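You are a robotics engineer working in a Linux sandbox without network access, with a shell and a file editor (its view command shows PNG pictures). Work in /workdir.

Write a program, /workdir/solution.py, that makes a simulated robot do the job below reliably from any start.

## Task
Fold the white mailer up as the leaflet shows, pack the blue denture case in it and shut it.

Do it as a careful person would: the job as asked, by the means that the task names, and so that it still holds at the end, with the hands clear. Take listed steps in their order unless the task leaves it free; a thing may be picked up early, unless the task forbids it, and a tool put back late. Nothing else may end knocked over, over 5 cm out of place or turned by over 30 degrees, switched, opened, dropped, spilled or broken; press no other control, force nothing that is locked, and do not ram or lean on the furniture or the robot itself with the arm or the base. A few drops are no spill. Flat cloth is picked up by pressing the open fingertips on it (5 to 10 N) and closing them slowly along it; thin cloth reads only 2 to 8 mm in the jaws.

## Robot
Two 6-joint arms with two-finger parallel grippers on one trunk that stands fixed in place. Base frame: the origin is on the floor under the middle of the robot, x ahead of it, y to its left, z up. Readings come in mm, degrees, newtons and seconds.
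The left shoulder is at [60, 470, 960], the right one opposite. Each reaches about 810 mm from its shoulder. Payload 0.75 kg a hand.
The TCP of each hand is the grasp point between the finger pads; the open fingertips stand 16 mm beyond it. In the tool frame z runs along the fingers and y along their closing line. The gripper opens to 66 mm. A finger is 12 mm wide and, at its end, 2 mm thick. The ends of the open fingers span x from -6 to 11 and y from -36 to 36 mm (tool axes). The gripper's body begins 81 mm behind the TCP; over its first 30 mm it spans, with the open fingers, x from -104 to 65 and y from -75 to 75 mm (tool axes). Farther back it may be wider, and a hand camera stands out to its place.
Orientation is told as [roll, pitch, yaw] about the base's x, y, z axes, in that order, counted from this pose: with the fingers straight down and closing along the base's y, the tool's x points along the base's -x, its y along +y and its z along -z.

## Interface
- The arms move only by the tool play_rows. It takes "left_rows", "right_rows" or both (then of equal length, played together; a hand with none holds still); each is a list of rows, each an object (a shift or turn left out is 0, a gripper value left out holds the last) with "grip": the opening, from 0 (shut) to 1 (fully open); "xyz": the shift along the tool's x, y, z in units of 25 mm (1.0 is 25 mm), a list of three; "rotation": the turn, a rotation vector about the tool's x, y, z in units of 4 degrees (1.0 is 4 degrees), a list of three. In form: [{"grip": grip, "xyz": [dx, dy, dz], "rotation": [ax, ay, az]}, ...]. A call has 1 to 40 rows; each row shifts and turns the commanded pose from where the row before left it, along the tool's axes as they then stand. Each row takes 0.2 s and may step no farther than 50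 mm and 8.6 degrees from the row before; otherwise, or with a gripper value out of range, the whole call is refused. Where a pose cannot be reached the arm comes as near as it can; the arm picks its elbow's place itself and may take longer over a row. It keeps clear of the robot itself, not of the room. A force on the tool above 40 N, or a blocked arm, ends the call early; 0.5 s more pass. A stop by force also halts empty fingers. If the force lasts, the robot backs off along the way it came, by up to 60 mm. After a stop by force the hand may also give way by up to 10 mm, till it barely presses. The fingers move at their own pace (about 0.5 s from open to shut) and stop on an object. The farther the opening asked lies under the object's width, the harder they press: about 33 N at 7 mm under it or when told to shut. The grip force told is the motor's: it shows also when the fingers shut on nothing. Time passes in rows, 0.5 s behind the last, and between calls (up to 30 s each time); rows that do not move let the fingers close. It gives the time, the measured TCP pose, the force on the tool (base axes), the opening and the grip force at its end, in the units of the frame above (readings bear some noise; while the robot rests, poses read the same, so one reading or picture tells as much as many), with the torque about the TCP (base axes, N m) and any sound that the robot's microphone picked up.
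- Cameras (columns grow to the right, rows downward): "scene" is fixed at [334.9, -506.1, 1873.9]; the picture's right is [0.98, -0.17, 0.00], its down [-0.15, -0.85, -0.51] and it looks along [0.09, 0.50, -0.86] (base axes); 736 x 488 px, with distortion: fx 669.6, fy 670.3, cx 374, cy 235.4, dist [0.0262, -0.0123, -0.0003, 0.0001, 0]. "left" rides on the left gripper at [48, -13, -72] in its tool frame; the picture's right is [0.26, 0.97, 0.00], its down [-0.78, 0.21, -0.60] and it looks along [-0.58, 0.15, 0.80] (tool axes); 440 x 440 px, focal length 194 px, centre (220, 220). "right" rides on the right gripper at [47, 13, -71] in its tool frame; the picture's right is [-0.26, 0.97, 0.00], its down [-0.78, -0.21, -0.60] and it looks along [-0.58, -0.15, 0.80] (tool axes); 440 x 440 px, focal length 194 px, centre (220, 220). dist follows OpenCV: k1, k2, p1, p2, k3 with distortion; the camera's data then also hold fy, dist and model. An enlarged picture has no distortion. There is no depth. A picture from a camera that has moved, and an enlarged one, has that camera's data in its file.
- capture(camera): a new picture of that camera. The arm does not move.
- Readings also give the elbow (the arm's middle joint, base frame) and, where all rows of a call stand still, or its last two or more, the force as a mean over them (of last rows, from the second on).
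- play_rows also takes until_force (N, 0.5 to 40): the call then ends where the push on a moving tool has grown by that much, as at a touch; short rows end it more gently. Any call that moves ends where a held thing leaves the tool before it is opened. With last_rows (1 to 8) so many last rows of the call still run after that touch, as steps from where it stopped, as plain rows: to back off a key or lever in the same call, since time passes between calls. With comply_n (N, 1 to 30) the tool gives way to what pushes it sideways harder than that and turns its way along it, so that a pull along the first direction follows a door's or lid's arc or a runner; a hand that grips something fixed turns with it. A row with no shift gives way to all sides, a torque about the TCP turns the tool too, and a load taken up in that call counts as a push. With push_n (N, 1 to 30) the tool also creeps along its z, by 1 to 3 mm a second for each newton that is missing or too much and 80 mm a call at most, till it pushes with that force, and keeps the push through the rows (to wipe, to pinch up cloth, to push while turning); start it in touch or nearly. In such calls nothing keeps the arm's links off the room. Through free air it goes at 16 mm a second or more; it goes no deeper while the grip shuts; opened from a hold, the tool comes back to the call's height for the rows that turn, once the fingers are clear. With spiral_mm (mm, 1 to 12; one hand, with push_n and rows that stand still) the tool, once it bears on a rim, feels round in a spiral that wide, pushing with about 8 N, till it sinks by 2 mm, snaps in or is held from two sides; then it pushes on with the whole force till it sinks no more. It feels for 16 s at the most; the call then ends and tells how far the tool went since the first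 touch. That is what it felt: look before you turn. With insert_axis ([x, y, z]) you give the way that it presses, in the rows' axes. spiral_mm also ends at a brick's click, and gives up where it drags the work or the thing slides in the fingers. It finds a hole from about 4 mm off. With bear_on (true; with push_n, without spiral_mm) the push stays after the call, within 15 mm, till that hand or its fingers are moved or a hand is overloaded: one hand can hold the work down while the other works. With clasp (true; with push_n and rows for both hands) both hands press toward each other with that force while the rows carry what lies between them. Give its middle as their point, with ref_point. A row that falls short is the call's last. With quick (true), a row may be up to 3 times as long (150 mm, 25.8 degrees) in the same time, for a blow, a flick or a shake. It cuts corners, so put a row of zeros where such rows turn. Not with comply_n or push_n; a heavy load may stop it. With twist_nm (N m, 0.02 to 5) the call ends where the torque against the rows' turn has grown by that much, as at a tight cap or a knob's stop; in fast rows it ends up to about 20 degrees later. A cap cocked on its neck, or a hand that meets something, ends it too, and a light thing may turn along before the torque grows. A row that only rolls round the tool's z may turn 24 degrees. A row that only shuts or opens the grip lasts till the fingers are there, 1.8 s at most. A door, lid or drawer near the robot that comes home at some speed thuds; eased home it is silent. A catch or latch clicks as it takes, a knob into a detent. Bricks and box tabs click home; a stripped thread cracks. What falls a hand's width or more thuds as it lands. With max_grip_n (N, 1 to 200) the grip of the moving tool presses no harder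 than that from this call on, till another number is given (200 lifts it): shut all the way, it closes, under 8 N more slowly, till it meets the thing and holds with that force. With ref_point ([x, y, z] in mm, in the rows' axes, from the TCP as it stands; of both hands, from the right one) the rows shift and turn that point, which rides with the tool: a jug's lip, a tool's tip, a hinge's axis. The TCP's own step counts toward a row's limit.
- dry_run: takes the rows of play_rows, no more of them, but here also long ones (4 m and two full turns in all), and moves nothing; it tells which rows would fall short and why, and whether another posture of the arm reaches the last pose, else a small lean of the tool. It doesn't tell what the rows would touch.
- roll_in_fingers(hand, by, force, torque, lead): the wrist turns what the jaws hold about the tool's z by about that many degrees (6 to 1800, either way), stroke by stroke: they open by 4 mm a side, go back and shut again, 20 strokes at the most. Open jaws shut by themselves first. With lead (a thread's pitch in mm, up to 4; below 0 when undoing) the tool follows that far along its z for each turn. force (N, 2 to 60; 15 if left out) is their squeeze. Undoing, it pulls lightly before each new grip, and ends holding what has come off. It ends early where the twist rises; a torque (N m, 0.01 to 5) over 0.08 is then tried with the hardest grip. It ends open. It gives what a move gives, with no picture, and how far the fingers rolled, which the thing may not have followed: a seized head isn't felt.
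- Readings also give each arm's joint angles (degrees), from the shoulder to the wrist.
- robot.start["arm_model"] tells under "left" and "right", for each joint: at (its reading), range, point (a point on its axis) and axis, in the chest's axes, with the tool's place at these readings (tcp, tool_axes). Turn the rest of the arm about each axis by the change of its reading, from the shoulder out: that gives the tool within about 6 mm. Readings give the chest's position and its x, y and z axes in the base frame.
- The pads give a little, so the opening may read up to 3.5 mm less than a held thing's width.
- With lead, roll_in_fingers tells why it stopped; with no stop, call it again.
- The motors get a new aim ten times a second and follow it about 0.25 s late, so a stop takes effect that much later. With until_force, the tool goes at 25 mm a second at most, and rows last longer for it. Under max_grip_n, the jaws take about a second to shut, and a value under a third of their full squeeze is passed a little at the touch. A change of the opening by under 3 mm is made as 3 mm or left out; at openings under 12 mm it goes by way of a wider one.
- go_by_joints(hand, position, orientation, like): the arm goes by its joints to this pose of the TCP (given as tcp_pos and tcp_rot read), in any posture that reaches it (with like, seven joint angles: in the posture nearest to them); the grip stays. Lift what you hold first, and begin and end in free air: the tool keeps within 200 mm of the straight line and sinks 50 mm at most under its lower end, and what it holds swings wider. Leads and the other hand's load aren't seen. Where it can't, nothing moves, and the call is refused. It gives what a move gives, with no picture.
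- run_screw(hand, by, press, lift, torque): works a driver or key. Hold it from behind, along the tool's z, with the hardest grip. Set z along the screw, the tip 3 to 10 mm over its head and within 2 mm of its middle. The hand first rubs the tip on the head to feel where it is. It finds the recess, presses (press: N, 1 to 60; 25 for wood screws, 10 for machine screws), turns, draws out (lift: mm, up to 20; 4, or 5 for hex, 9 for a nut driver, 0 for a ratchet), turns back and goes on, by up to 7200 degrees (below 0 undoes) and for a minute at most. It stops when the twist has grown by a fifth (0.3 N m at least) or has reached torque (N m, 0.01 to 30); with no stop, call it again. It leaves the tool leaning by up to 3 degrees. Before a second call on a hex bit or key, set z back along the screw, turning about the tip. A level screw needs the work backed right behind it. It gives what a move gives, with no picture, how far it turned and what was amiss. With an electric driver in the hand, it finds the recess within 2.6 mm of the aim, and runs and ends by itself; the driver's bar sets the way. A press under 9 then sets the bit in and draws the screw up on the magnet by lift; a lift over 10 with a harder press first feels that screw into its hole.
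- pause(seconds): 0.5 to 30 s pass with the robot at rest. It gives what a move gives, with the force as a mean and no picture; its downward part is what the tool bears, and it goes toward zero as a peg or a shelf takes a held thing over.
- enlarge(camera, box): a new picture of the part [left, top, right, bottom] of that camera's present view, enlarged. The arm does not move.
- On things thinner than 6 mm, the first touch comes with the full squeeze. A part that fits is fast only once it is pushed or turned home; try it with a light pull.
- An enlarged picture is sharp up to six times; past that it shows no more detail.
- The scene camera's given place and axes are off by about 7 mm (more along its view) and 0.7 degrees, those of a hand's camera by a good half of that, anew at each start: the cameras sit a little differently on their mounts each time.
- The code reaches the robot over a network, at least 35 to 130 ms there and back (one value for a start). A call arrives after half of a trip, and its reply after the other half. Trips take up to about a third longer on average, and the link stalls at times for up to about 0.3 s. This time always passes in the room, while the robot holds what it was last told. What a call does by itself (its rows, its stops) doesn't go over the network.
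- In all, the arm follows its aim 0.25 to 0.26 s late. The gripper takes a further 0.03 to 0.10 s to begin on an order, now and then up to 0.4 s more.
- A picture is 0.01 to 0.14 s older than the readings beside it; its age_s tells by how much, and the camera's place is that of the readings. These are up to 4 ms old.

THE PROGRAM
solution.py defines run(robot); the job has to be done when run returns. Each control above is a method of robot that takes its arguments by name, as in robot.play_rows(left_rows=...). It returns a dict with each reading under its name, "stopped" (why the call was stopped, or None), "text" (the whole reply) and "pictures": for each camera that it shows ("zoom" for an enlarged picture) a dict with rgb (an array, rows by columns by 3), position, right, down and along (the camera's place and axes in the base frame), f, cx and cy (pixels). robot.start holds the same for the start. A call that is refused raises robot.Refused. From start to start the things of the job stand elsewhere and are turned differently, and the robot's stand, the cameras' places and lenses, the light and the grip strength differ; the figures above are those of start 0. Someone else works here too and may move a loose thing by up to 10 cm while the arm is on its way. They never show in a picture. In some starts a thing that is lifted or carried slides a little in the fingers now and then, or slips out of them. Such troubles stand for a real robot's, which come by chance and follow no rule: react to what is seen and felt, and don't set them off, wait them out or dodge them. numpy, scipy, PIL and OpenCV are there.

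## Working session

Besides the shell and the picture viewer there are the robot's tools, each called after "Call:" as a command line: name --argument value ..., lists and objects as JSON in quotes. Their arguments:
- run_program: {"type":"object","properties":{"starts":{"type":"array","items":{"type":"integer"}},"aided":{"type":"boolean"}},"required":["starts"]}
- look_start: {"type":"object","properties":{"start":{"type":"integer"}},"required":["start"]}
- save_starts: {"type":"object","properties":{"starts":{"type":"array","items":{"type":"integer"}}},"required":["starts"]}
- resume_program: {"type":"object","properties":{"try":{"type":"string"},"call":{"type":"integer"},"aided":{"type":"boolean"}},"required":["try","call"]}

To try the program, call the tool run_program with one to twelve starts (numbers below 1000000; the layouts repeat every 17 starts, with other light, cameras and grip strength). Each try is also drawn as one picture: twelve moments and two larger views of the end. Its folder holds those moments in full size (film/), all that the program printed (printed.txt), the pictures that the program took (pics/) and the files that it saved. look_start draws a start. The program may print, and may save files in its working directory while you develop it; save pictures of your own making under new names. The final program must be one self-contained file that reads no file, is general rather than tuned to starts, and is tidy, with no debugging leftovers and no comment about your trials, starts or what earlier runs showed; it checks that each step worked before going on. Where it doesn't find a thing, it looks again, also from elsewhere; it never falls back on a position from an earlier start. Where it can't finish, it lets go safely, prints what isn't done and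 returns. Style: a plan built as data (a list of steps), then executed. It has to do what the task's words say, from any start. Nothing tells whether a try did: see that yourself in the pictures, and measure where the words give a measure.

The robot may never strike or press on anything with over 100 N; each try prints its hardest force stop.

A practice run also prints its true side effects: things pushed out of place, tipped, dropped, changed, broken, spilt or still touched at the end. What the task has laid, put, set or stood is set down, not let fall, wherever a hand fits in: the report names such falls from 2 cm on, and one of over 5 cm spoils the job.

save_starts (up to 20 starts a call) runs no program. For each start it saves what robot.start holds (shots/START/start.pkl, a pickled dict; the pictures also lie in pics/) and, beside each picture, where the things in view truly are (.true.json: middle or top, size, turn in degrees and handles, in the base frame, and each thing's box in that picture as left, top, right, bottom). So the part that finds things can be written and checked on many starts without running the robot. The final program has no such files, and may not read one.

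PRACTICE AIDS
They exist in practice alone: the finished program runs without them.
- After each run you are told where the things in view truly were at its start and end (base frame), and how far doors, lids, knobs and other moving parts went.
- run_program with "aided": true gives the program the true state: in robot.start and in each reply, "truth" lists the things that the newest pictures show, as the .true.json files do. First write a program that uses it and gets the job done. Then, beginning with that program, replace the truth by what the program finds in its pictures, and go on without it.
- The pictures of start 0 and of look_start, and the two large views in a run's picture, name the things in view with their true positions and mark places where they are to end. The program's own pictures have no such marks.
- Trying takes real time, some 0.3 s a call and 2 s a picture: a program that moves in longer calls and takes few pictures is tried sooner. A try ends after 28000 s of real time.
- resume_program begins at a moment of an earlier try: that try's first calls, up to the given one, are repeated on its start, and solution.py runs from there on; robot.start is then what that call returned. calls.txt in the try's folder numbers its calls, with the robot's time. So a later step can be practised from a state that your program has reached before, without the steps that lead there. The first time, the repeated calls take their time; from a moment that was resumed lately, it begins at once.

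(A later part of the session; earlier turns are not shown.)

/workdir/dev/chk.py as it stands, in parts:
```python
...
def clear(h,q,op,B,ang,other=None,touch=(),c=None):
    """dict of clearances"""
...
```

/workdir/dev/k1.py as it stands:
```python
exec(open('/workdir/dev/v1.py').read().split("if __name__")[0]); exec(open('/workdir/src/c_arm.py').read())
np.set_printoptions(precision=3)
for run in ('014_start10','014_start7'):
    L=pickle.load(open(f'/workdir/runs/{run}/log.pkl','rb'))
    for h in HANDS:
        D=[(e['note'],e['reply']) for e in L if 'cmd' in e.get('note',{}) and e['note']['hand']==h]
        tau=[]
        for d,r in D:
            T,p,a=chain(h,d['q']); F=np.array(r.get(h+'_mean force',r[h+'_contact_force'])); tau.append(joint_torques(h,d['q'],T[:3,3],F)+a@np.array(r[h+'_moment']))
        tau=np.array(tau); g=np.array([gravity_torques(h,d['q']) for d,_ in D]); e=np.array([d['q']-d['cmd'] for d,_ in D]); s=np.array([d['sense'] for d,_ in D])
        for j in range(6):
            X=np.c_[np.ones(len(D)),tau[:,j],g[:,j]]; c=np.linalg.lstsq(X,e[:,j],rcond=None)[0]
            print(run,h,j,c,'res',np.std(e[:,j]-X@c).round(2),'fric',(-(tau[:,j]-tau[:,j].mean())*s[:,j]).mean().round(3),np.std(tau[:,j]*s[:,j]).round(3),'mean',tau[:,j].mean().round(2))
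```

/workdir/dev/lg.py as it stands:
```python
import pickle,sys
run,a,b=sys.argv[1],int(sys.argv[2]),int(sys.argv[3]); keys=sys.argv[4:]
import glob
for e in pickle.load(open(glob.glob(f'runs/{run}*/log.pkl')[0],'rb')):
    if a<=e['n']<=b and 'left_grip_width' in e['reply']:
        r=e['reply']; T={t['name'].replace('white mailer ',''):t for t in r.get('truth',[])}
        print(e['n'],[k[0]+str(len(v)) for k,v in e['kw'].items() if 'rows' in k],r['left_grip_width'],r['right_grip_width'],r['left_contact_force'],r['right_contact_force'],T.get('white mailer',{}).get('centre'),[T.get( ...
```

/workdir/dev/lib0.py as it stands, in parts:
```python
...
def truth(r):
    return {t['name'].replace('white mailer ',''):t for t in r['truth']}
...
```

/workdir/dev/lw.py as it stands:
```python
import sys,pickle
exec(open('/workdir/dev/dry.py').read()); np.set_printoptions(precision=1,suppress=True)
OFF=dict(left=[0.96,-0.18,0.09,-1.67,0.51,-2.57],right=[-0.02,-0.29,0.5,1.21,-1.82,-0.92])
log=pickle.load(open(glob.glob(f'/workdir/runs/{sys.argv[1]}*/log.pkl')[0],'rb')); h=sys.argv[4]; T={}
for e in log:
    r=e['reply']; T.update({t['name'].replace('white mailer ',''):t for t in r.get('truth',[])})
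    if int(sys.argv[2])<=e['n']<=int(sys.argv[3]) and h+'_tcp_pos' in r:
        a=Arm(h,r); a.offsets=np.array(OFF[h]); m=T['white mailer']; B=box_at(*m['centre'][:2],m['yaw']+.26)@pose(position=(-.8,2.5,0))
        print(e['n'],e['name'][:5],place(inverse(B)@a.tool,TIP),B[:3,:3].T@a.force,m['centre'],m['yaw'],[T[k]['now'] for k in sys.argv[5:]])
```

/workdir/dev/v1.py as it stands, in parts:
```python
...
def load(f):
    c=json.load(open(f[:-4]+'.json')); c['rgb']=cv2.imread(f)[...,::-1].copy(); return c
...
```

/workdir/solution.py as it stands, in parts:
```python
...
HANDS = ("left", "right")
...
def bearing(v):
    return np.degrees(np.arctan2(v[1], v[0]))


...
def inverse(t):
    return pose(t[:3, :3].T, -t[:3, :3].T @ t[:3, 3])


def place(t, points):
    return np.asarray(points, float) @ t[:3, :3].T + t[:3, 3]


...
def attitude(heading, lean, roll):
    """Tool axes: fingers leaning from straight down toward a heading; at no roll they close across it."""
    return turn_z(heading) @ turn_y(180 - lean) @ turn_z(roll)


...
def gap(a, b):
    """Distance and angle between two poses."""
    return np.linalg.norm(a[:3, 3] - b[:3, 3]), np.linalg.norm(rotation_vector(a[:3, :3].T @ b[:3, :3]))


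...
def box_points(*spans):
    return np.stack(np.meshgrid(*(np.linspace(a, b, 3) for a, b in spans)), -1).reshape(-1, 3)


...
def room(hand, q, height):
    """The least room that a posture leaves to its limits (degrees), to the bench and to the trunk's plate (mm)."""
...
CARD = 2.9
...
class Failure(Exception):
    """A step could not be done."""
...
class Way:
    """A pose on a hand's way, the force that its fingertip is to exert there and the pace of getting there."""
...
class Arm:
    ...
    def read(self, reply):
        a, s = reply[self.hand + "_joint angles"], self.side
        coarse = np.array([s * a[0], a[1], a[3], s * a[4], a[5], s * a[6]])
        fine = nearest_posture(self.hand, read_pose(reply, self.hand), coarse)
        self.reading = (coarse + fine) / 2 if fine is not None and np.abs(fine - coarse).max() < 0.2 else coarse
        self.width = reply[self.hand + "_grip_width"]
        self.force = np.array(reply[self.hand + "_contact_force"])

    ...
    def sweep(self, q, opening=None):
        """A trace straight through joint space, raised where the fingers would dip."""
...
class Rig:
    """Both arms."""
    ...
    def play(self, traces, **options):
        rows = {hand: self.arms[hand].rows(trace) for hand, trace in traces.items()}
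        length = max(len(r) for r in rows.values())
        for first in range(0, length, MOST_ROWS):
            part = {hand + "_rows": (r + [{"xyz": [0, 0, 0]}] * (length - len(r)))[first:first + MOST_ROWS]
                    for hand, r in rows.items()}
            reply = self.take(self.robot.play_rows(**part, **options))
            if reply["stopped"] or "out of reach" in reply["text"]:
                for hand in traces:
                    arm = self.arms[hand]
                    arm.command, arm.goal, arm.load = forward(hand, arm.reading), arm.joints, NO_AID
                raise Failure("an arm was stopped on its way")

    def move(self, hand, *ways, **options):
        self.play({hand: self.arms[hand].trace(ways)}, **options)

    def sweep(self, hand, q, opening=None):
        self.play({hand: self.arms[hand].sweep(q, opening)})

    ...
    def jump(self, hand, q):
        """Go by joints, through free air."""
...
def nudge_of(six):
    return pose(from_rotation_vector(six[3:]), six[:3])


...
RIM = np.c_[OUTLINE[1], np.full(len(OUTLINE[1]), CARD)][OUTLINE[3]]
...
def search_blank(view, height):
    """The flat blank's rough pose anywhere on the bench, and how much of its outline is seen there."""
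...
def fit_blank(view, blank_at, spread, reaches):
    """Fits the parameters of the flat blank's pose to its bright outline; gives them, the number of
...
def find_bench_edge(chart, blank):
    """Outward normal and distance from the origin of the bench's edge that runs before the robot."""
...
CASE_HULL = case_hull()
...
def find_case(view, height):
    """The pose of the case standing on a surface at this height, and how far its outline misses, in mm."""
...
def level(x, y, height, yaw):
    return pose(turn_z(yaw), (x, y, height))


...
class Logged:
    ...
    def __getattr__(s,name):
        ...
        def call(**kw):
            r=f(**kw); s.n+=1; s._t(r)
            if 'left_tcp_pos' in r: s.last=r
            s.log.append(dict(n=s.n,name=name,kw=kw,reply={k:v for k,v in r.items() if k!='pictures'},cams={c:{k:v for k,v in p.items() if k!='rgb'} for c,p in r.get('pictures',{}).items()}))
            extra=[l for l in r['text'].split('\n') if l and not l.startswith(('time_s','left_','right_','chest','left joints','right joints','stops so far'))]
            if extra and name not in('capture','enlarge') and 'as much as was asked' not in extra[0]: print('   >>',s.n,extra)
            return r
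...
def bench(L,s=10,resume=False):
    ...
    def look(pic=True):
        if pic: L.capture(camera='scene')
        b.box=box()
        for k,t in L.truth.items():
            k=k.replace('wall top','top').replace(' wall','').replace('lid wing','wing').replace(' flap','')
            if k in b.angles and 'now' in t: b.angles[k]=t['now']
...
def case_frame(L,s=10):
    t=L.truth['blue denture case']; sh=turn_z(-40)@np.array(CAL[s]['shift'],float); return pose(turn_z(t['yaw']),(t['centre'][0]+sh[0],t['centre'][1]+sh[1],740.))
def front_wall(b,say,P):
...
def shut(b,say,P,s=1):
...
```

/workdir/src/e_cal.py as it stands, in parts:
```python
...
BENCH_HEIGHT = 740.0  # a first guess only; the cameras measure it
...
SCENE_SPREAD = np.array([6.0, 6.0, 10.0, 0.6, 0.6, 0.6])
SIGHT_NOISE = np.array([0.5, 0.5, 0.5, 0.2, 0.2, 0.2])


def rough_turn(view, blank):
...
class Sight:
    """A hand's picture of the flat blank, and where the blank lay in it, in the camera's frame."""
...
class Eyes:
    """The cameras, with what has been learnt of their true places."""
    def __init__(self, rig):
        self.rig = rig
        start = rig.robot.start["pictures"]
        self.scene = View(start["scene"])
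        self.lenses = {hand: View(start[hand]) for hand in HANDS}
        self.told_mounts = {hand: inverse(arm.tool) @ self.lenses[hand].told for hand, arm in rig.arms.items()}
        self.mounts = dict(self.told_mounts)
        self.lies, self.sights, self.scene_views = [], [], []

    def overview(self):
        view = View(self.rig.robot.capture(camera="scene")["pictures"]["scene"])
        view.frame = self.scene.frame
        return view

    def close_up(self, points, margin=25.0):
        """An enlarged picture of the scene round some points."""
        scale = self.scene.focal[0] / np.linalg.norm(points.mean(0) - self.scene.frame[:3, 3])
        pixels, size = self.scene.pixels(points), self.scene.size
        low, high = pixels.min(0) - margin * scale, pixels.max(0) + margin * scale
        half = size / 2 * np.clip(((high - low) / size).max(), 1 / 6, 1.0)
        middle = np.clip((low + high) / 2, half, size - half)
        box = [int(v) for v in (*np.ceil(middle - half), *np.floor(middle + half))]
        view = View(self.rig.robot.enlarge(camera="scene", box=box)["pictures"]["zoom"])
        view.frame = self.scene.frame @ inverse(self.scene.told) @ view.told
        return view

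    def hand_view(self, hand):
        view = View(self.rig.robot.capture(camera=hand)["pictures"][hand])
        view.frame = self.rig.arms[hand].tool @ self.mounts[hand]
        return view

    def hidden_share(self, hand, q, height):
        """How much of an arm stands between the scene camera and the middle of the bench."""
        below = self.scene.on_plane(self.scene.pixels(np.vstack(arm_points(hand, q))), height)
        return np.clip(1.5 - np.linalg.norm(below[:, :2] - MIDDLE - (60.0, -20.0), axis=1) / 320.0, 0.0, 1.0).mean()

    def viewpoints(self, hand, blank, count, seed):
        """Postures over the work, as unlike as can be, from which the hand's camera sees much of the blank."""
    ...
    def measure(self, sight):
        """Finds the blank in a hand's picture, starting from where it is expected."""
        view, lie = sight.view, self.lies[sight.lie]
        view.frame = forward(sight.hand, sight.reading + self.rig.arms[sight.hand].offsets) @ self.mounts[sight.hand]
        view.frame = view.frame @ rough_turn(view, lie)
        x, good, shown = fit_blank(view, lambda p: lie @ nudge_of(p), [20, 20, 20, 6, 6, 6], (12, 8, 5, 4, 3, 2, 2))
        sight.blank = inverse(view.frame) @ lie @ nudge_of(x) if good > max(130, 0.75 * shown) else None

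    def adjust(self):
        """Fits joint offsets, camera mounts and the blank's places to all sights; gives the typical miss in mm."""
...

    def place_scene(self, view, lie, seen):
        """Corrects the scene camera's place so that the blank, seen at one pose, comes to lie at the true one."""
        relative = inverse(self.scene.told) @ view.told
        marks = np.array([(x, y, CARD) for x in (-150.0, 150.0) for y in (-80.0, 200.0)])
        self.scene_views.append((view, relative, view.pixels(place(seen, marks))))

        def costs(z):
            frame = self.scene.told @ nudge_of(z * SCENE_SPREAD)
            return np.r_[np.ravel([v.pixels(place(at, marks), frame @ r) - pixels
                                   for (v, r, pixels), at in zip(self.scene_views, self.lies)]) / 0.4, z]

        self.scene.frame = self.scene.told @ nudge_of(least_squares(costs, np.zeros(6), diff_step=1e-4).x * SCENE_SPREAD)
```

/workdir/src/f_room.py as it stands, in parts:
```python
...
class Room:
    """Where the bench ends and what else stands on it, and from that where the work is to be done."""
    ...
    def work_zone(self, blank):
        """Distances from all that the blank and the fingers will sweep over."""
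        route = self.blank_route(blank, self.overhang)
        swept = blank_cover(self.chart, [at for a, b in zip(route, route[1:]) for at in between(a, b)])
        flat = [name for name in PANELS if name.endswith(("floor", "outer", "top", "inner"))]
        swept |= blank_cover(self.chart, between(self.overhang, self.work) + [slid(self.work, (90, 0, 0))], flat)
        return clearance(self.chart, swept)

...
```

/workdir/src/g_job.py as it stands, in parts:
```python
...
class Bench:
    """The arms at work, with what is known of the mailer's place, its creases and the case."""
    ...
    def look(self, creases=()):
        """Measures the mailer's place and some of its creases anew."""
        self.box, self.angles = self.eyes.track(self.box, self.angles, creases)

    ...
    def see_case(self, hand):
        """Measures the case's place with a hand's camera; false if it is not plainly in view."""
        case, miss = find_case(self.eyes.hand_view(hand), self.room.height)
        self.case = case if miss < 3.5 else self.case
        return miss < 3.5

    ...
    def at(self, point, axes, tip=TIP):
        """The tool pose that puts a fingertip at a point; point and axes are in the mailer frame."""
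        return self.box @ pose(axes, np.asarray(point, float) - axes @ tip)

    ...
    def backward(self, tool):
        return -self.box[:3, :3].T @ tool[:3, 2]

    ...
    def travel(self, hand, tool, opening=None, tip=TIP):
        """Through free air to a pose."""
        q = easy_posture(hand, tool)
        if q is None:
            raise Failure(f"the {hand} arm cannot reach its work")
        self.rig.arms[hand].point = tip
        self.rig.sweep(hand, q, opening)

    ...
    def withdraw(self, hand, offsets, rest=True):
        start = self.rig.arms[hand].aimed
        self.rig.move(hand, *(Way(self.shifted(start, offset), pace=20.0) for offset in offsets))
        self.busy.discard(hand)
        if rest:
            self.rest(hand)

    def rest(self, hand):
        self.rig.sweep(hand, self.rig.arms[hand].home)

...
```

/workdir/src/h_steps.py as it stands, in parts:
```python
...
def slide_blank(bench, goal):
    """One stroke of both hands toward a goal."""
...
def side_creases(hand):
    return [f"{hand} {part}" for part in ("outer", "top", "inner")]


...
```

```bash
cd /workdir && python3 - <<'E'
s=open('src/e_cal.py').read()
a=s.index("    def place_scene(self")
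s=s[:a]+'''    def place_scene(self):
        """Corrects the scene camera's place so that the blank, wherever it was seen, comes to lie where it truly lay."""
        def costs(z):
            frame = self.scene.told @ nudge_of(z * SCENE_SPREAD)
            return np.r_[np.ravel([view.pixels(place(lie, MARKS), frame @ inverse(self.scene.told) @ view.told) - pixels
                                   for (view, pixels), lie in zip(self.scene_views, self.lies)]) / 0.4, z]

        self.scene.frame = self.scene.told @ nudge_of(least_squares(costs, np.zeros(6), diff_step=1e-4).x * SCENE_SPREAD)

    def find_blank(self):
        """Finds the flat blank with the scene camera; gives the number of the place where it lies."""
        height = self.lies[-1][2, 3] if self.lies else BENCH_HEIGHT
        rough = search_blank(self.overview(), height)[0]
        view = self.close_up(place(rough, RIM))
        blank = rough @ level(*fit_blank(view, lambda p: rough @ level(*p), [10, 10, 20, 3], (12, 8, 5, 3, 2))[0])
        x, good, shown = fit_blank(view, lambda p: blank @ nudge_of(p), [5, 5, 5, 1, 1, 1], (3, 2))
        if good < max(200, 0.5 * shown):
            raise Failure("the flat mailer is not to be seen")
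        seen = place(blank @ nudge_of(x), MARKS)
        if not self.lies or np.abs(self.scene_views[-1][0].pixels(seen, self.relaid(self.scene_views[-1][0]))
                                   - self.scene_views[-1][1]).max() > 2.5:
            self.lies = self.lies + [level(*blank[:2, 3], self.lies[0][2, 3] if self.lies else blank[2, 3], bearing(blank[:, 0]))]
            self.scene_views.append((view, view.pixels(seen)))
        return len(self.lies) - 1

    def relaid(self, view):
        """The true frame of a picture of the scene camera."""
        return self.scene.frame @ inverse(self.scene.told) @ view.told
'''
s=s.replace("frame @ inverse(self.scene.told) @ view.told) - pixels","frame @ inverse(self.scene.told) @ view.told) - pixels")
s=s.replace("        view.frame = self.scene.frame @ inverse(self.scene.told) @ view.told\n","        view.frame = self.relaid(view)\n")
s=s.replace("SIGHT_NOISE = np.array([0.5, 0.5, 0.5, 0.2, 0.2, 0.2])\n","SIGHT_NOISE = np.array([0.5, 0.5, 0.5, 0.2, 0.2, 0.2])\nMARKS = np.array([(x, y, CARD) for x in (-150.0, 150.0) for y in (-80.0, 200.0)])\n")
open('src/e_cal.py','w').write(s)
E
cat > src/i_plan.py <<'E'


# ---------------------------------------------------------------- getting to know the bench

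def park_arms(bench):
    """Each arm gets the resting place from which it hides the least of the bench."""
    for hand, arm in bench.rig.arms.items():
        swings = (25, 10, -10, -30, -50) if hand == "right" else (25, 10, 0)
        options = [np.r_[arm.side * swing, arm.home[1:]] for swing in swings]
        arm.home = options[np.argmin([bench.eyes.hidden_share(hand, q, BENCH_HEIGHT) + 0.01 * k for k, q in enumerate(options)])]
        bench.rig.jump(hand, arm.home)


def calibrate(bench, count):
    """Each hand looks at the flat blank from many sides; that tells how its joints and its camera truly stand."""
    eyes, rig = bench.eyes, bench.rig
    lie = eyes.find_blank()
    for hand in HANDS:
        for _ in range(3):
            sights = []
            for q in eyes.viewpoints(hand, eyes.lies[lie], count, len(eyes.sights)):
                rig.sweep(hand, q, 0)
                sights.append(Sight(hand, rig.arms[hand].reading, eyes.hand_view(hand), lie))
                eyes.measure(sights[-1])
            bench.rest(hand)
            sights, lie = [sight for sight in sights if sight.blank is not None], eyes.find_blank()
            eyes.sights += [sight for sight in sights if sight.lie == lie]
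            if sum(sight.lie == lie and sight.hand == hand for sight in eyes.sights) >= 0.6 * count:
                break
        else:
            raise Failure(f"the {hand} hand's camera does not find the mailer")
    if eyes.adjust() > 2.0:
        raise Failure("the cameras do not agree")
    eyes.place_scene()
    bench.box = eyes.lies[lie]


def locate_case(bench):
    """Finds the case on the bench: with the scene camera, or else with the hands' cameras from here and there."""
    eyes, height = bench.eyes, bench.box[2, 3]
    case, miss = find_case(eyes.overview(), height)
    if case is not None:
        case, miss = find_case(eyes.close_up(place(case, CASE_HULL), 70.0), height)
    if miss < 2.5:
        bench.case = case
        return
    for hand, swing in (("right", 35), ("right", 12), ("right", 58), ("left", -35), ("left", -12)):
        bench.rig.sweep(hand, np.array([swing, 5.0, 85.0, 0.0, 85.0, 0.0]), 66)
        found = bench.see_case(hand)
        bench.rest(hand)
        if found:
            return
    raise Failure("the case is not to be seen")


def survey(bench):
    eyes = bench.eyes
    for sight in eyes.sights:
        sight.view.frame = eyes.lies[sight.lie] @ inverse(sight.blank)
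    locate_case(bench)
    scene = eyes.overview()
    edge = find_bench_edge([sight.view for sight in eyes.sights] + [scene], bench.box)
    if edge is None:
        raise Failure("the bench's edge is not to be seen")
    bench.room = Room(scene, edge, bench.box, bench.case)


# ---------------------------------------------------------------- checking the steps

def case_is_clear(bench):
    bench.look()
    locate_case(bench)
    return bench.room.gap(bench.room.work_zone(bench.box), bench.case, CASE_RING) > 6


def overhangs(bench):
    bench.look()
    off = inverse(bench.room.overhang) @ bench.box
    return abs(off[0, 3]) < 18 and abs(off[1, 3]) < 7 and abs(bearing(off[:, 0])) < 4.5


def is_at_work(bench):
    bench.look(["front", "back"])
    far, turned = gap(bench.box, bench.room.work)
    return far < 14 and turned < 6


def folded(least, *creases):
    def check(bench, *_):
        bench.look(creases)
        return all(bench.angles[crease] > least for crease in creases)
    return check


def case_in_box(bench):
    """Looks into the box from above with the left hand's camera."""
    bench.look()
    bench.travel("left", bench.at((-15, -75, 135), attitude(75, 12, 0)), 66)
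    case, miss = find_case(bench.eyes.hand_view("left"), bench.box[2, 3] + CARD)
    bench.rest("left")
    bench.case = case if miss < 6 and np.abs(place(inverse(bench.box), case[:3, 3])[:2]).max() < 45 else None
    return bench.case is not None


def is_packed(bench):
    if bench.case is None and case_in_box(bench):
        return True
    bench.look(["back", "lid", "tuck"])
    locate_case(bench)
    return False


def lies_along(bench):
    if bench.case is None and not case_in_box(bench):
        raise Failure("the case is not in the box")
    extent = place(inverse(bench.box) @ bench.case, CASE_RING)
    return np.abs(extent[:, 0]).max() < 55 and np.abs(extent[:, 1] - 3.5).max() < 37


# ---------------------------------------------------------------- the plan

@dataclass
class Step:
    """Something to do until its check holds; a step with no check is done once it has run through."""
    name: str
    act: object
    check: object = None
    arguments: tuple = ()
    tries: int = 3


PLAN = [
    Step("park the arms", park_arms),
    Step("calibrate on the flat mailer", calibrate, None, (11,)),
    Step("survey the bench", survey),
    Step("slide the case out of the way", clear_case, case_is_clear, tries=4),
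    Step("slide the mailer to the bench's edge", lambda bench: slide_blank(bench, bench.room.overhang), overhangs, tries=8),
    Step("calibrate at the place of work", calibrate, None, (6,)),
    Step("fold the front wall up", fold_front, folded(70, "front")),
    Step("raise the back wall", raise_back, folded(30, "back")),
    Step("fold the back wall up", fold_back, folded(72, "back")),
    Step("set the mailer between the hands", carry_to_work, is_at_work),
    Step("fold the left ears in", fold_ears, folded(72, "left back ear", "left front ear"), ("left",)),
    Step("fold the right ears in", fold_ears, folded(72, "right back ear", "right front ear"), ("right",)),
    Step("roll the left wall over its ears", fold_side, folded(78, *side_creases("left")), ("left",)),
    Step("roll the right wall over its ears", fold_side, folded(78, *side_creases("right")), ("right",)),
    Step("fold the tuck", fold_tuck, folded(52, "tuck")),
    Step("pack the case", pack_case, is_packed, tries=7),
    Step("turn the case along the box", turn_case, lies_along),
    Step("fold the left wing", fold_wing, folded(70, "left wing"), ("left",)),
    Step("fold the right wing", fold_wing, folded(70, "right wing"), ("right",)),
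    Step("shut the lid", shut_lid, folded(85, "lid")),
]


def let_go(bench):
    """Opens the fingers, draws the hands back the way they point, and takes them to rest."""
    for hand, arm in bench.rig.arms.items():
        try:
            if hand in bench.busy:
                tool = arm.tool
                bench.rig.move(hand, Way(tool), Way(tool, opening=min(66, arm.width + 22)), Way(tool), max_grip_n=200)
                bench.withdraw(hand, [60 * bench.backward(tool), 75 * bench.backward(tool) + (0, 0, 40)], rest=False)
            bench.rest(hand)
        except (Failure, bench.rig.robot.Refused):
            continue
    bench.busy.clear()


def carry_out(bench, step):
    """Does a step, and again where it has not worked; gives None or what went wrong last."""
    trouble = None
    for attempt in range(step.tries + 1):
        try:
            if step.check and step.check(bench):
                return None
            if attempt < step.tries:
                step.act(bench, *step.arguments)
                if not step.check:
                    return None
                trouble = "it did not hold"
        except (Failure, bench.rig.robot.Refused) as error:
            trouble = str(error)
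            print(f"{step.name}: {trouble}")
            let_go(bench)
    return trouble


def run(robot):
    bench = Bench(robot)
    for index, step in enumerate(PLAN):
        trouble = carry_out(bench, step)
        if trouble:
            print(f"Stopped ({trouble}). Not done: " + "; ".join(rest.name for rest in PLAN[index:]) + ".")
            return
    print("The mailer is folded, packed and shut.")
E
sed -i 's/find_case(self.eyes.hand_view(hand), self.room.height)/find_case(self.eyes.hand_view(hand), self.box[2, 3])/' src/g_job.py
cat > dev/har.py <<'E'


# ================= development harness
import pickle,time,inspect,base64,zlib,traceback,copy
np.set_printoptions(precision=1,suppress=True,linewidth=220)
USE_TRUTH=True; RESUME=None; STOP=None; AFTER=None
def key(n): return n.replace('white mailer ','').replace('wall top','top').replace(' wall','').replace('lid wing','wing').replace(' flap','')
def short(n): return ''.join(w[0] for w in n.split()) if ' ' in n else n
class Logged:
    def __init__(s,r):
        s._r=r; s.start=r.start; s.Refused=r.Refused; s.log=[]; s.n=0; s.last=r.start; s.truth={}; s.looks=[]; s.shown={}; s.b=None; s.events=[]; s._t(r.start)
    def _t(s,r):
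        for t in r.get('truth',[]): s.truth[key(t['name'])]=t
    def state(s):
        d={short(k):round(t['now']) for k,t in s.truth.items() if 'now' in t}
        for k,n in(('white mailer','M'),('blue denture case','C')):
            if k in s.truth: t=s.truth[k]; d[n]=tuple(round(v) for v in(*t['centre'],t['yaw'],t['tilt']))
        return d
    def __getattr__(s,name):
        f=getattr(s._r,name)
        def call(**kw):
            r=f(**kw); s.n+=1; s._t(r)
            if 'left_tcp_pos' in r: s.last=r
            fr=[x for x in inspect.stack(0)[1:] if x.function not in('<lambda>','<genexpr>','play','take','call')]; fr=fr[:[x.function for x in fr].index('carry_out')] if any(x.function=='carry_out' for x in fr) else fr[:2]
            where='<'.join(x.function for x in fr[:3][::1])+f':{fr[-1].lineno}'
            s.log.append(dict(n=s.n,name=name,kw=kw,where=where,reply={k:v for k,v in r.items() if k!='pictures'}))
            extra=[l for l in r['text'].split('\n') if l and not l.startswith(('time_s','left_','right_','chest','left joints','right joints','stops so far'))]
            if name in('capture','enlarge') or extra and 'as much as was asked' in extra[0]: extra=''
            d=s.state(); ch=' '.join(f'{k}={v}'.replace(' ','') for k,v in d.items() if s.shown.get(k)!=v); s.shown=d; arms=''
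            if s.b is not None and s.b.box is not None and name=='play_rows':
                iB=inverse(s.b.box)
                for h in s.b.busy:
                    a=copy.copy(s.b.rig.arms[h]); a.read(r); arms+=f" {h[0]}:e{iB[:3,:3]@-a.miss()} F{(iB[:3,:3]@a.force).round()} w{a.width:.0f}"
            print(f'[{s.n}] {s.last["time_s"]:.0f}s {name[:4]} {where}{arms} {ch}',*(['>>',extra] if extra else []))
            if extra: s.events.append(f'{s.n}:{extra[0][:50]}')
            return r
        return call
def true_box(L):
    m=L.truth['white mailer']; return level(*m['centre'][:2],740.,m['yaw'])
real_track=getattr(Eyes,'track',None); real_cal=calibrate; real_close=Eyes.close_up
def dev_close(self,*a):
    v=real_close(self,*a); self.last_view=(self.rig.robot.n,v); return v
Eyes.close_up=dev_close
def dev_track(self,box,angles,creases):
    L=self.rig.robot; t0=time.process_time()
    if real_track: got=real_track(self,box,angles,creases)
    else: got=None; self.close_up(box_points(box,angles))
    n,v=self.last_view; true=None
    if 'white mailer' in L.truth: true=(L.G@true_box(L),{**angles,**{k:t['now'] for k,t in L.truth.items() if k in angles and 'now' in t}})
    L.looks.append(dict(n=n,frame=v.frame,box=box,angles=dict(angles),creases=creases,arms={h:(a.joints,a.width) for h,a in self.rig.arms.items()},true=true,got=got,busy=set(L.b.busy),where=L.log[-1]['where'],tilt=L.truth.get('white mailer',{}).get('tilt'),case=L.truth.get('blue denture case')))
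    if got and true:
        D=inverse(true[0])@got[0]; print('    track err',D[:2,3],round(bearing(D[:,0]),1),{short(k):round(got[1][k]-true[1][k]) for k in angles if k in creases or abs(got[1][k]-true[1][k])>10},round(time.process_time()-t0,1))
    elif got: print('    track',got[0][:2,3],round(bearing(got[0][:,0]),1),{short(k):round(got[1][k]) for k in creases})
    return true if USE_TRUTH else got
Eyes.track=dev_track
def dev_cal(b,count):
    real_cal(b,count); L=b.rig.robot
    if 'white mailer' in L.truth: L.G=b.box@inverse(true_box(L))
    print('   cal',len(b.eyes.sights),len(b.eyes.lies),b.box[:3,3],round(bearing(b.box[:,0]),1),*[a.offsets for a in b.rig.arms.values()])
for s_ in PLAN:
    if s_.act is real_cal: s_.act=dev_cal
def snapshot(b):
    L=b.rig.robot; e=copy.copy(b.eyes); e.rig=None; e.last_view=None; e.__dict__.pop('recent',None)
    def slim(v): v=copy.copy(v); v.rgb=v.grey=None; return v
    e.scene=slim(e.scene); e.lenses={h:slim(v) for h,v in e.lenses.items()}; e.sights=[]; e.scene_views=[]
    R=copy.copy(b.room)
    if R: R.chart=copy.copy(R.chart); R.chart.rgb=R.chart.light=R.chart.slope=None; R.free=R.free.round(); R.known=R.known.round()
    def plain(o):
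        if isinstance(o,(View,Chart,Room,Eyes,Arm)): return ('OBJ',type(o).__name__,{k:plain(v) for k,v in vars(o).items()})
        if isinstance(o,dict): return {k:plain(v) for k,v in o.items()}
        return o
    return zlib.compress(pickle.dumps(plain(dict(eyes=e,room=R,arms=b.rig.arms,box=b.box,case=b.case,angles=b.angles,G=getattr(L,'G',None),n=L.n,truth=L.truth))))
def restore(L,blob):
    def rich(o):
        if isinstance(o,tuple) and len(o)==3 and isinstance(o[0],str) and o[0]=='OBJ':
            x=globals()[o[1]].__new__(globals()[o[1]]); x.__dict__.update({k:rich(v) for k,v in o[2].items()}); return x
        if isinstance(o,dict): return {k:rich(v) for k,v in o.items()}
        return o
    S=rich(pickle.loads(zlib.decompress(base64.b64decode(blob)))); b=Bench.__new__(Bench); b.rig=Rig.__new__(Rig); b.rig.robot=L; b.rig.arms=S['arms']; b.eyes=S['eyes']; b.eyes.rig=b.rig
    b.room,b.box,b.case,b.angles,b.busy=S['room'],S['box'],S['case'],dict(S['angles']),set(); L.G=S['G']; L.n=S['n']; L.truth={**S['truth'],**L.truth}; return b
def run(robot):
    L=Logged(robot); snaps={}; done=[]; first=0; t0=time.process_time()
    try:
        if RESUME: first=RESUME[0]; b=restore(L,RESUME[1])
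        else: b=Bench(L)
        L.b=b
        for k,step in list(enumerate(PLAN))[first:STOP]:
            snaps[k]=(L.n,snapshot(b)); n0=L.n; print(f'==== {k} {step.name} at call {L.n}'); count=[0]
            def act(*a,f=step.act): count[0]+=1; return f(*a)
            trouble=carry_out(b,Step(step.name,act,step.check,step.arguments,step.tries)); done.append(f'{k}@{n0}'+(f'x{count[0]}' if count[0]!=1 else ''))
            if k==2 and b.room: print('   room',b.room.overhang[:2,3],round(bearing(b.room.overhang[:,0]),1),b.room.work[:2,3])
            if trouble: done.append('FAILED '+step.name+': '+trouble); break
        else:
            snaps[k+1]=(L.n,snapshot(b))
            if AFTER: AFTER(b)
    except Exception: traceback.print_exc(); done.append('CRASH '+traceback.format_exc()[-400:])
    finally:
        pickle.dump(dict(log=L.log,looks=L.looks,snaps=snaps),open('log.pkl','wb'))
        print(' '*2500); print(*done,'| calls',L.n,'t',round(L.last['time_s']),'cpu',round(time.process_time()-t0),'|',*[e for e in L.events if 'click' not in e][-6:])
E
cat > mk.sh <<'E'
#!/bin/bash
# mk.sh "python settings" [RUN STEP]
cat src/[a-y]*.py dev/har.py > solution.py
echo "$1" >> solution.py
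if [ -n "$2" ]; then python3 - "$2" "$3" <<'P'
import sys,pickle,base64,glob
d=glob.glob('runs/'+sys.argv[1]+'*')[0]; n,b=pickle.load(open(d+'/log.pkl','rb'))['snaps'][int(sys.argv[2])]
open('solution.py','a').write(f"RESUME=({sys.argv[2]},{base64.b64encode(b)!r})\n"); print('resume',d,'call',n,len(b))
P
fi
python3 -m py_compile solution.py && rm -rf __pycache__
E
mkdir -p dev/old && mv dev/e[0-9]*.py dev/cal?.py dev/d?.py dev/k1.py dev/lg.py dev/lw.py dev/old/; ./mk.sh ""; python3 -m pyflakes solution.py 2>/dev/null | head
```

```text
(no output)
```

Call:
run_program --starts '[0,16]' --aided true

```text
start 0: the program ran to its end; ended at 0 s after 0 calls; force stops 0; side effects: none; picture: runs/050_start0/film.png
truly, at the start (base frame, mm): white mailer middle [382.0, 44.0, 741.0], turned -44.0 degrees; blue denture case middle [635.0, -128.0, 754.0], turned -31.0 degrees; white mailer inside top [384.0, 47.0, 743.0], turned -44.0 degrees; white mailer left outer wall middle [306.0, 117.0, 741.0], turned to -0.0 degrees (shut 90.0, open 0.0); white mailer left front ear middle [259.0, 57.0, 741.0], turned to -0.0 degrees (shut 90.0, open 0.0); white mailer left wall top middle [285.0, 138.0, 741.0], turned to -0.0 degrees (shut 90.0, open 0.0); white mailer left inner wall middle [264.0, 158.0, 741.0], turned to -0.0 degrees (shut 90.0, open 0.0); white mailer left back ear middle [365.0, 166.0, 741.0], turned to 0.0 degrees (shut 90.0, open 0.0); white mailer front wall middle [327.0, -12.0, 741.0], turned to 0.0 degrees (shut 90.0, open 0.0); white mailer back wall middle [436.0, 100.0, 741.0], turned to -0.0 degrees (shut 90.0, open 0.0); white mailer left lid wing middle [428.0, 215.0, 741.0], turned to 0.0 degrees (shut 90.0, open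 0.0); white mailer right front ear middle [398.0, -79.0, 741.0], turned to -0.0 degrees (shut 90.0, open 0.0); white mailer right outer wall middle [457.0, -30.0, 741.0], turned to -0.0 degrees (shut 90.0, open 0.0); white mailer lid middle [489.0, 154.0, 741.0], turned to -0.0 degrees (shut 90.0, open 0.0); white mailer right back ear middle [505.0, 31.0, 741.0], turned to 0.0 degrees (shut 90.0, open 0.0); white mailer right wall top middle [478.0, -50.0, 741.0], turned to -0.0 degrees (shut 90.0, open 0.0)
truly, at the end (base frame, mm): white mailer middle [382.0, 44.0, 741.0], turned -44.0 degrees; blue denture case middle [635.0, -128.0, 754.0], turned -31.0 degrees; white mailer inside top [384.0, 47.0, 743.0], turned -44.0 degrees; white mailer left outer wall middle [306.0, 117.0, 741.0], turned to -0.0 degrees (shut 90.0, open 0.0); white mailer left front ear middle [259.0, 57.0, 741.0], turned to -0.0 degrees (shut 90.0, open 0.0); white mailer left wall top middle [285.0, 138.0, 741.0], turned to -0.0 degrees (shut 90.0, open 0.0); white mailer left inner wall middle [264.0, 158.0, 741.0], turned to -0.0 degrees (shut 90.0, open 0.0); white mailer left back ear middle [365.0, 166.0, 741.0], turned to 0.0 degrees (shut 90.0, open 0.0); white mailer front wall middle [327.0, -12.0, 741.0], turned to 0.0 degrees (shut 90.0, open 0.0); white mailer back wall middle [436.0, 100.0, 741.0], turned to -0.0 degrees (shut 90.0, open 0.0); white mailer left lid wing middle [428.0, 215.0, 741.0], turned to 0.0 degrees (shut 90.0, open 0.0); white mailer right front ear middle [398.0, -79.0, 741.0], turned to -0.0 degrees (shut 90.0, open 0.0); white mailer right outer wall middle [457.0, -30.0, 741.0], turned to -0.0 degrees (shut 90.0, open 0.0); white mailer lid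 middle [489.0, 154.0, 741.0], turned to -0.0 degrees (shut 90.0, open 0.0); white mailer right back ear middle [505.0, 31.0, 741.0], turned to 0.0 degrees (shut 90.0, open 0.0); white mailer right wall top middle [478.0, -50.0, 741.0], turned to -0.0 degrees (shut 90.0, open 0.0)
truly, parts that move: white mailer left outer wall turns from 90 (shut) to 0 (open) degrees: -0 at the start, -0 to -0 on the way, -0 at the end; white mailer left front ear turns from 90 (shut) to 0 (open) degrees: -0 at the start, -0 to -0 on the way, -0 at the end; white mailer left wall top turns from 90 (shut) to 0 (open) degrees: -0 at the start, -0 to -0 on the way, -0 at the end; white mailer left inner wall turns from 90 (shut) to 0 (open) degrees: -0 at the start, -0 to -0 on the way, -0 at the end; white mailer left back ear turns from 90 (shut) to 0 (open) degrees: 0 at the start, 0 to 0 on the way, 0 at the end; white mailer front wall turns from 90 (shut) to 0 (open) degrees: 0 at the start, 0 to 0 on the way, 0 at the end; white mailer back wall turns from 90 (shut) to 0 (open) degrees: -0 at the start, -0 to -0 on the way, -0 at the end; white mailer left lid wing turns from 90 (shut) to 0 (open) degrees: 0 at the start, 0 to 0 on the way, 0 at the end
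                                                                                                                                                                                                                                                                                                                                                                                                                                                                                                                                                                                                                                                                                                                                                                                                                                                                                                                                                                                                                                                                                                                                                                                                                                                                                                                                                                                                                                                                                                                                                                                                                                                                                                                                                                                                                                                                                                                                                                                                                                                                                                                                                      
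CRASH 
    return zlib.compress(pickle.dumps(plain(dict(eyes=e,room=R,arms=b.rig.arms,box=b.box,case=b.case,angles=b.angles,G=getattr(L,'G',None),n=L.n,truth=L.truth))))
                         ~~~~~~~~~~~~^^^^^^^^^^^^^^^^^^^^^^^^^^^^^^^^^^^^^^^^^^^^^^^^^^^^^^^^^^^^^^^^^^^^^^^^^^^^^^^^^^^^^^^^^^^^^^^^^^^^^^^^^^^^^^^^^^^^^^^^^^^^
AttributeError: Can't get local object 'Logged.__getattr__.<locals>.call'
 | calls 0 t 0 cpu 0 |

start 16: the program ran to its end; ended at 0 s after 0 calls; force stops 0; side effects: none; picture: runs/050_start16/film.png
truly, at the start (base frame, mm): white mailer middle [307.0, 134.0, 741.0], turned -51.0 degrees; blue denture case middle [498.0, 41.0, 754.0], turned -58.0 degrees; white mailer inside top [310.0, 136.0, 743.0], turned -51.0 degrees; white mailer right front ear middle [308.0, 10.0, 741.0], turned to -0.0 degrees (shut 90.0, open 0.0); white mailer right inner wall middle [409.0, 6.0, 741.0], turned to -0.0 degrees (shut 90.0, open 0.0); white mailer right wall top middle [391.0, 28.0, 741.0], turned to -0.0 degrees (shut 90.0, open 0.0); white mailer right outer wall middle [372.0, 52.0, 741.0], turned to -0.0 degrees (shut 90.0, open 0.0); white mailer left lid wing middle [374.0, 298.0, 741.0], turned to 0.0 degrees (shut 90.0, open 0.0); white mailer front wall middle [246.0, 85.0, 741.0], turned to 0.0 degrees (shut 90.0, open 0.0); white mailer right back ear middle [427.0, 106.0, 741.0], turned to 0.0 degrees (shut 90.0, open 0.0); white mailer left back ear middle [306.0, 258.0, 741.0], turned to 0.0 degrees (shut 90.0, open 0.0); white mailer lid middle [427.0, 230.0, 741.0], turned to -0.0 degrees (shut 90.0, open 0.0); white mailer tuck flap middle [484.0, 276.0, 741.0], turned to -0.0 degrees (shut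 90.0, open 0.0); leaflet middle [622.0, 383.0, 873.0], turned -49.0 degrees; white mailer back wall middle [368.0, 183.0, 741.0], turned to -0.0 degrees (shut 90.0, open 0.0); white mailer left wall top middle [222.0, 239.0, 741.0], turned to -0.0 degrees (shut 90.0, open 0.0)
truly, at the end (base frame, mm): white mailer middle [307.0, 134.0, 741.0], turned -51.0 degrees; blue denture case middle [498.0, 41.0, 754.0], turned -58.0 degrees; white mailer inside top [310.0, 136.0, 743.0], turned -51.0 degrees; white mailer right front ear middle [308.0, 10.0, 741.0], turned to -0.0 degrees (shut 90.0, open 0.0); white mailer right inner wall middle [409.0, 6.0, 741.0], turned to -0.0 degrees (shut 90.0, open 0.0); white mailer right wall top middle [391.0, 28.0, 741.0], turned to -0.0 degrees (shut 90.0, open 0.0); white mailer right outer wall middle [372.0, 52.0, 741.0], turned to -0.0 degrees (shut 90.0, open 0.0); white mailer left lid wing middle [374.0, 298.0, 741.0], turned to 0.0 degrees (shut 90.0, open 0.0); white mailer front wall middle [246.0, 85.0, 741.0], turned to 0.0 degrees (shut 90.0, open 0.0); white mailer right back ear middle [427.0, 106.0, 741.0], turned to 0.0 degrees (shut 90.0, open 0.0); white mailer left back ear middle [306.0, 258.0, 741.0], turned to 0.0 degrees (shut 90.0, open 0.0); white mailer lid middle [427.0, 230.0, 741.0], turned to -0.0 degrees (shut 90.0, open 0.0); white mailer tuck flap middle [484.0, 276.0, 741.0], turned to -0.0 degrees (shut 90.0, open 0.0); leaflet middle [622.0, 383.0, 873.0], turned -49.0 degrees; white mailer back wall middle [368.0, 183.0, 741.0], turned to -0.0 degrees (shut 90.0, open 0.0); white mailer left wall top middle [222.0, 239.0, 741.0], turned to -0.0 degrees (shut 90.0, open 0.0)
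truly, parts that move: white mailer right front ear turns from 90 (shut) to 0 (open) degrees: -0 at the start, -0 to -0 on the way, -0 at the end; white mailer right inner wall turns from 90 (shut) to 0 (open) degrees: -0 at the start, -0 to -0 on the way, -0 at the end; white mailer right wall top turns from 90 (shut) to 0 (open) degrees: -0 at the start, -0 to -0 on the way, -0 at the end; white mailer right outer wall turns from 90 (shut) to 0 (open) degrees: -0 at the start, -0 to -0 on the way, -0 at the end; white mailer left lid wing turns from 90 (shut) to 0 (open) degrees: 0 at the start, 0 to 0 on the way, 0 at the end; white mailer front wall turns from 90 (shut) to 0 (open) degrees: 0 at the start, 0 to 0 on the way, 0 at the end; white mailer right back ear turns from 90 (shut) to 0 (open) degrees: 0 at the start, 0 to 0 on the way, 0 at the end; white mailer left back ear turns from 90 (shut) to 0 (open) degrees: 0 at the start, 0 to 0 on the way, 0 at the end
                                                                                                                                                                                                                                                                                                                                                                                                                                                                                                                                                                                                                                                                                                                                                                                                                                                                                                                                                                                                                                                                                                                                                                                                                                                                                                                                                                                                                                                                  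                                                                                                                                                                                                                                                                                                                                                                                                                                                                                                                                                                                                                                                                                    
CRASH 
    return zlib.compress(pickle.dumps(plain(dict(eyes=e,room=R,arms=b.rig.arms,box=b.box,case=b.case,angles=b.angles,G=getattr(L,'G',None),n=L.n,truth=L.truth))))
                         ~~~~~~~~~~~~^^^^^^^^^^^^^^^^^^^^^^^^^^^^^^^^^^^^^^^^^^^^^^^^^^^^^^^^^^^^^^^^^^^^^^^^^^^^^^^^^^^^^^^^^^^^^^^^^^^^^^^^^^^^^^^^^^^^^^^^^^^^
AttributeError: Can't get local object 'Logged.__getattr__.<locals>.call'
 | calls 0 t 0 cpu 0 |
```

```bash
cd /workdir && sed -i 's/s.b=None; s.events=\[\]/s.b=None; s.G=None; s.events=[]/' dev/har.py && ./mk.sh ""
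```

```text
(no output)
```

Call:
run_program --starts '[16]' --aided true

```text
start 16: the program ran to its end; ended at 677 s after 340 calls; force stops 0; side effects: none; picture: runs/051_start16/film.png
truly, at the start (base frame, mm): white mailer middle [307.0, 134.0, 741.0], turned -51.0 degrees; blue denture case middle [498.0, 41.0, 754.0], turned -58.0 degrees; white mailer inside top [310.0, 136.0, 743.0], turned -51.0 degrees; white mailer right front ear middle [308.0, 10.0, 741.0], turned to -0.0 degrees (shut 90.0, open 0.0); white mailer right inner wall middle [409.0, 6.0, 741.0], turned to -0.0 degrees (shut 90.0, open 0.0); white mailer right wall top middle [391.0, 28.0, 741.0], turned to -0.0 degrees (shut 90.0, open 0.0); white mailer right outer wall middle [372.0, 52.0, 741.0], turned to -0.0 degrees (shut 90.0, open 0.0); white mailer left lid wing middle [374.0, 298.0, 741.0], turned to 0.0 degrees (shut 90.0, open 0.0); white mailer front wall middle [246.0, 85.0, 741.0], turned to 0.0 degrees (shut 90.0, open 0.0); white mailer right back ear middle [427.0, 106.0, 741.0], turned to 0.0 degrees (shut 90.0, open 0.0); white mailer left back ear middle [306.0, 258.0, 741.0], turned to 0.0 degrees (shut 90.0, open 0.0); white mailer lid middle [427.0, 230.0, 741.0], turned to -0.0 degrees (shut 90.0, open 0.0); white mailer tuck flap middle [484.0, 276.0, 741.0], turned to -0.0 degrees (shut 90.0, open 0.0); leaflet middle [622.0, 383.0, 873.0], turned -49.0 degrees; white mailer back wall middle [368.0, 183.0, 741.0], turned to -0.0 degrees (shut 90.0, open 0.0); white mailer left wall top middle [222.0, 239.0, 741.0], turned to -0.0 degrees (shut 90.0, open 0.0)
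truly, at the end (base frame, mm): white mailer middle [400.0, 73.0, 741.0], turned -75.0 degrees; blue denture case middle [589.0, -8.0, 754.0], turned -57.0 degrees; white mailer inside top [404.0, 74.0, 743.0], turned -75.0 degrees; white mailer left lid wing middle [441.0, 172.0, 844.0], turned to 3.4 degrees (shut 90.0, open 0.0); white mailer tuck flap middle [472.0, 91.0, 915.0], turned to 0.0 degrees (shut 90.0, open 0.0); white mailer left inner wall middle [359.0, 231.0, 742.0], turned to -0.0 degrees (shut 90.0, open 0.0); white mailer left wall top middle [366.0, 203.0, 742.0], turned to -0.0 degrees (shut 90.0, open 0.0); white mailer left back ear middle [413.0, 154.0, 770.0], turned to 88.3 degrees (shut 90.0, open 0.0); white mailer left front ear middle [348.0, 135.0, 771.0], turned to 94.0 degrees (shut 90.0, open 0.0); white mailer lid middle [464.0, 89.0, 843.0], turned to 2.2 degrees (shut 90.0, open 0.0); white mailer left outer wall middle [373.0, 174.0, 742.0], turned to 0.6 degrees (shut 90.0, open 0.0); leaflet middle [622.0, 383.0, 873.0], turned -49.0 degrees; white mailer back wall middle [454.0, 87.0, 768.0], turned to 80.8 degrees (shut 90.0, open 0.0); white mailer front wall middle [345.0, 58.0, 767.0], turned to 77.7 degrees (shut 90.0, open 0.0); white mailer right inner wall middle [441.0, -86.0, 742.0], turned to 0.1 degrees (shut 90.0, open 0.0); white mailer right lid wing middle [486.0, 6.0, 844.0], turned to -0.5 degrees (shut 90.0, open 0.0)
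truly, parts that move: white mailer right front ear turns from 90 (shut) to 0 (open) degrees: -0 at the start, -5.1 to 168.3 on the way, 100.2 at the end; white mailer right inner wall turns from 90 (shut) to 0 (open) degrees: -0 at the start, -0.1 to 0.2 on the way, 0.1 at the end; white mailer right wall top turns from 90 (shut) to 0 (open) degrees: -0 at the start, -0.2 to -0 on the way, -0.1 at the end; white mailer right outer wall turns from 90 (shut) to 0 (open) degrees: -0 at the start, -0 to 0.9 on the way, 0.5 at the end; white mailer left lid wing turns from 90 (shut) to 0 (open) degrees: 0 at the start, 0 to 9.4 on the way, 3.4 at the end; white mailer front wall turns from 90 (shut) to 0 (open) degrees: 0 at the start, 0 to 137.1 on the way, 77.7 at the end; white mailer right back ear turns from 90 (shut) to 0 (open) degrees: 0 at the start, -7.7 to 82.1 on the way, 46.9 at the end; white mailer left back ear turns from 90 (shut) to 0 (open) degrees: 0 at the start, -7.7 to 149.3 on the way, 88.3 at the end
                                                                                                                                                                                                                                                                                                                                                                                                                                                                                                                                                                                                                                                                                                                                                                                                                                                                                                                                                                                                                                                                                                                                                                                                                                                                                                                                                                                                                  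                                                                                                                                                                                                                                                                                                                                                                                                                                                                                                                                                                                                                                                                                                                                                                                                                                                                                                                                                                                                            
0@0 1@2 2@55 3@58 4@78x2 5@117 6@150 7@171 8@204 9@225 10@240 11@273x3 FAILED fold the right ears in: the right arm cannot reach its work | calls 340 t 677 cpu 28 |
```

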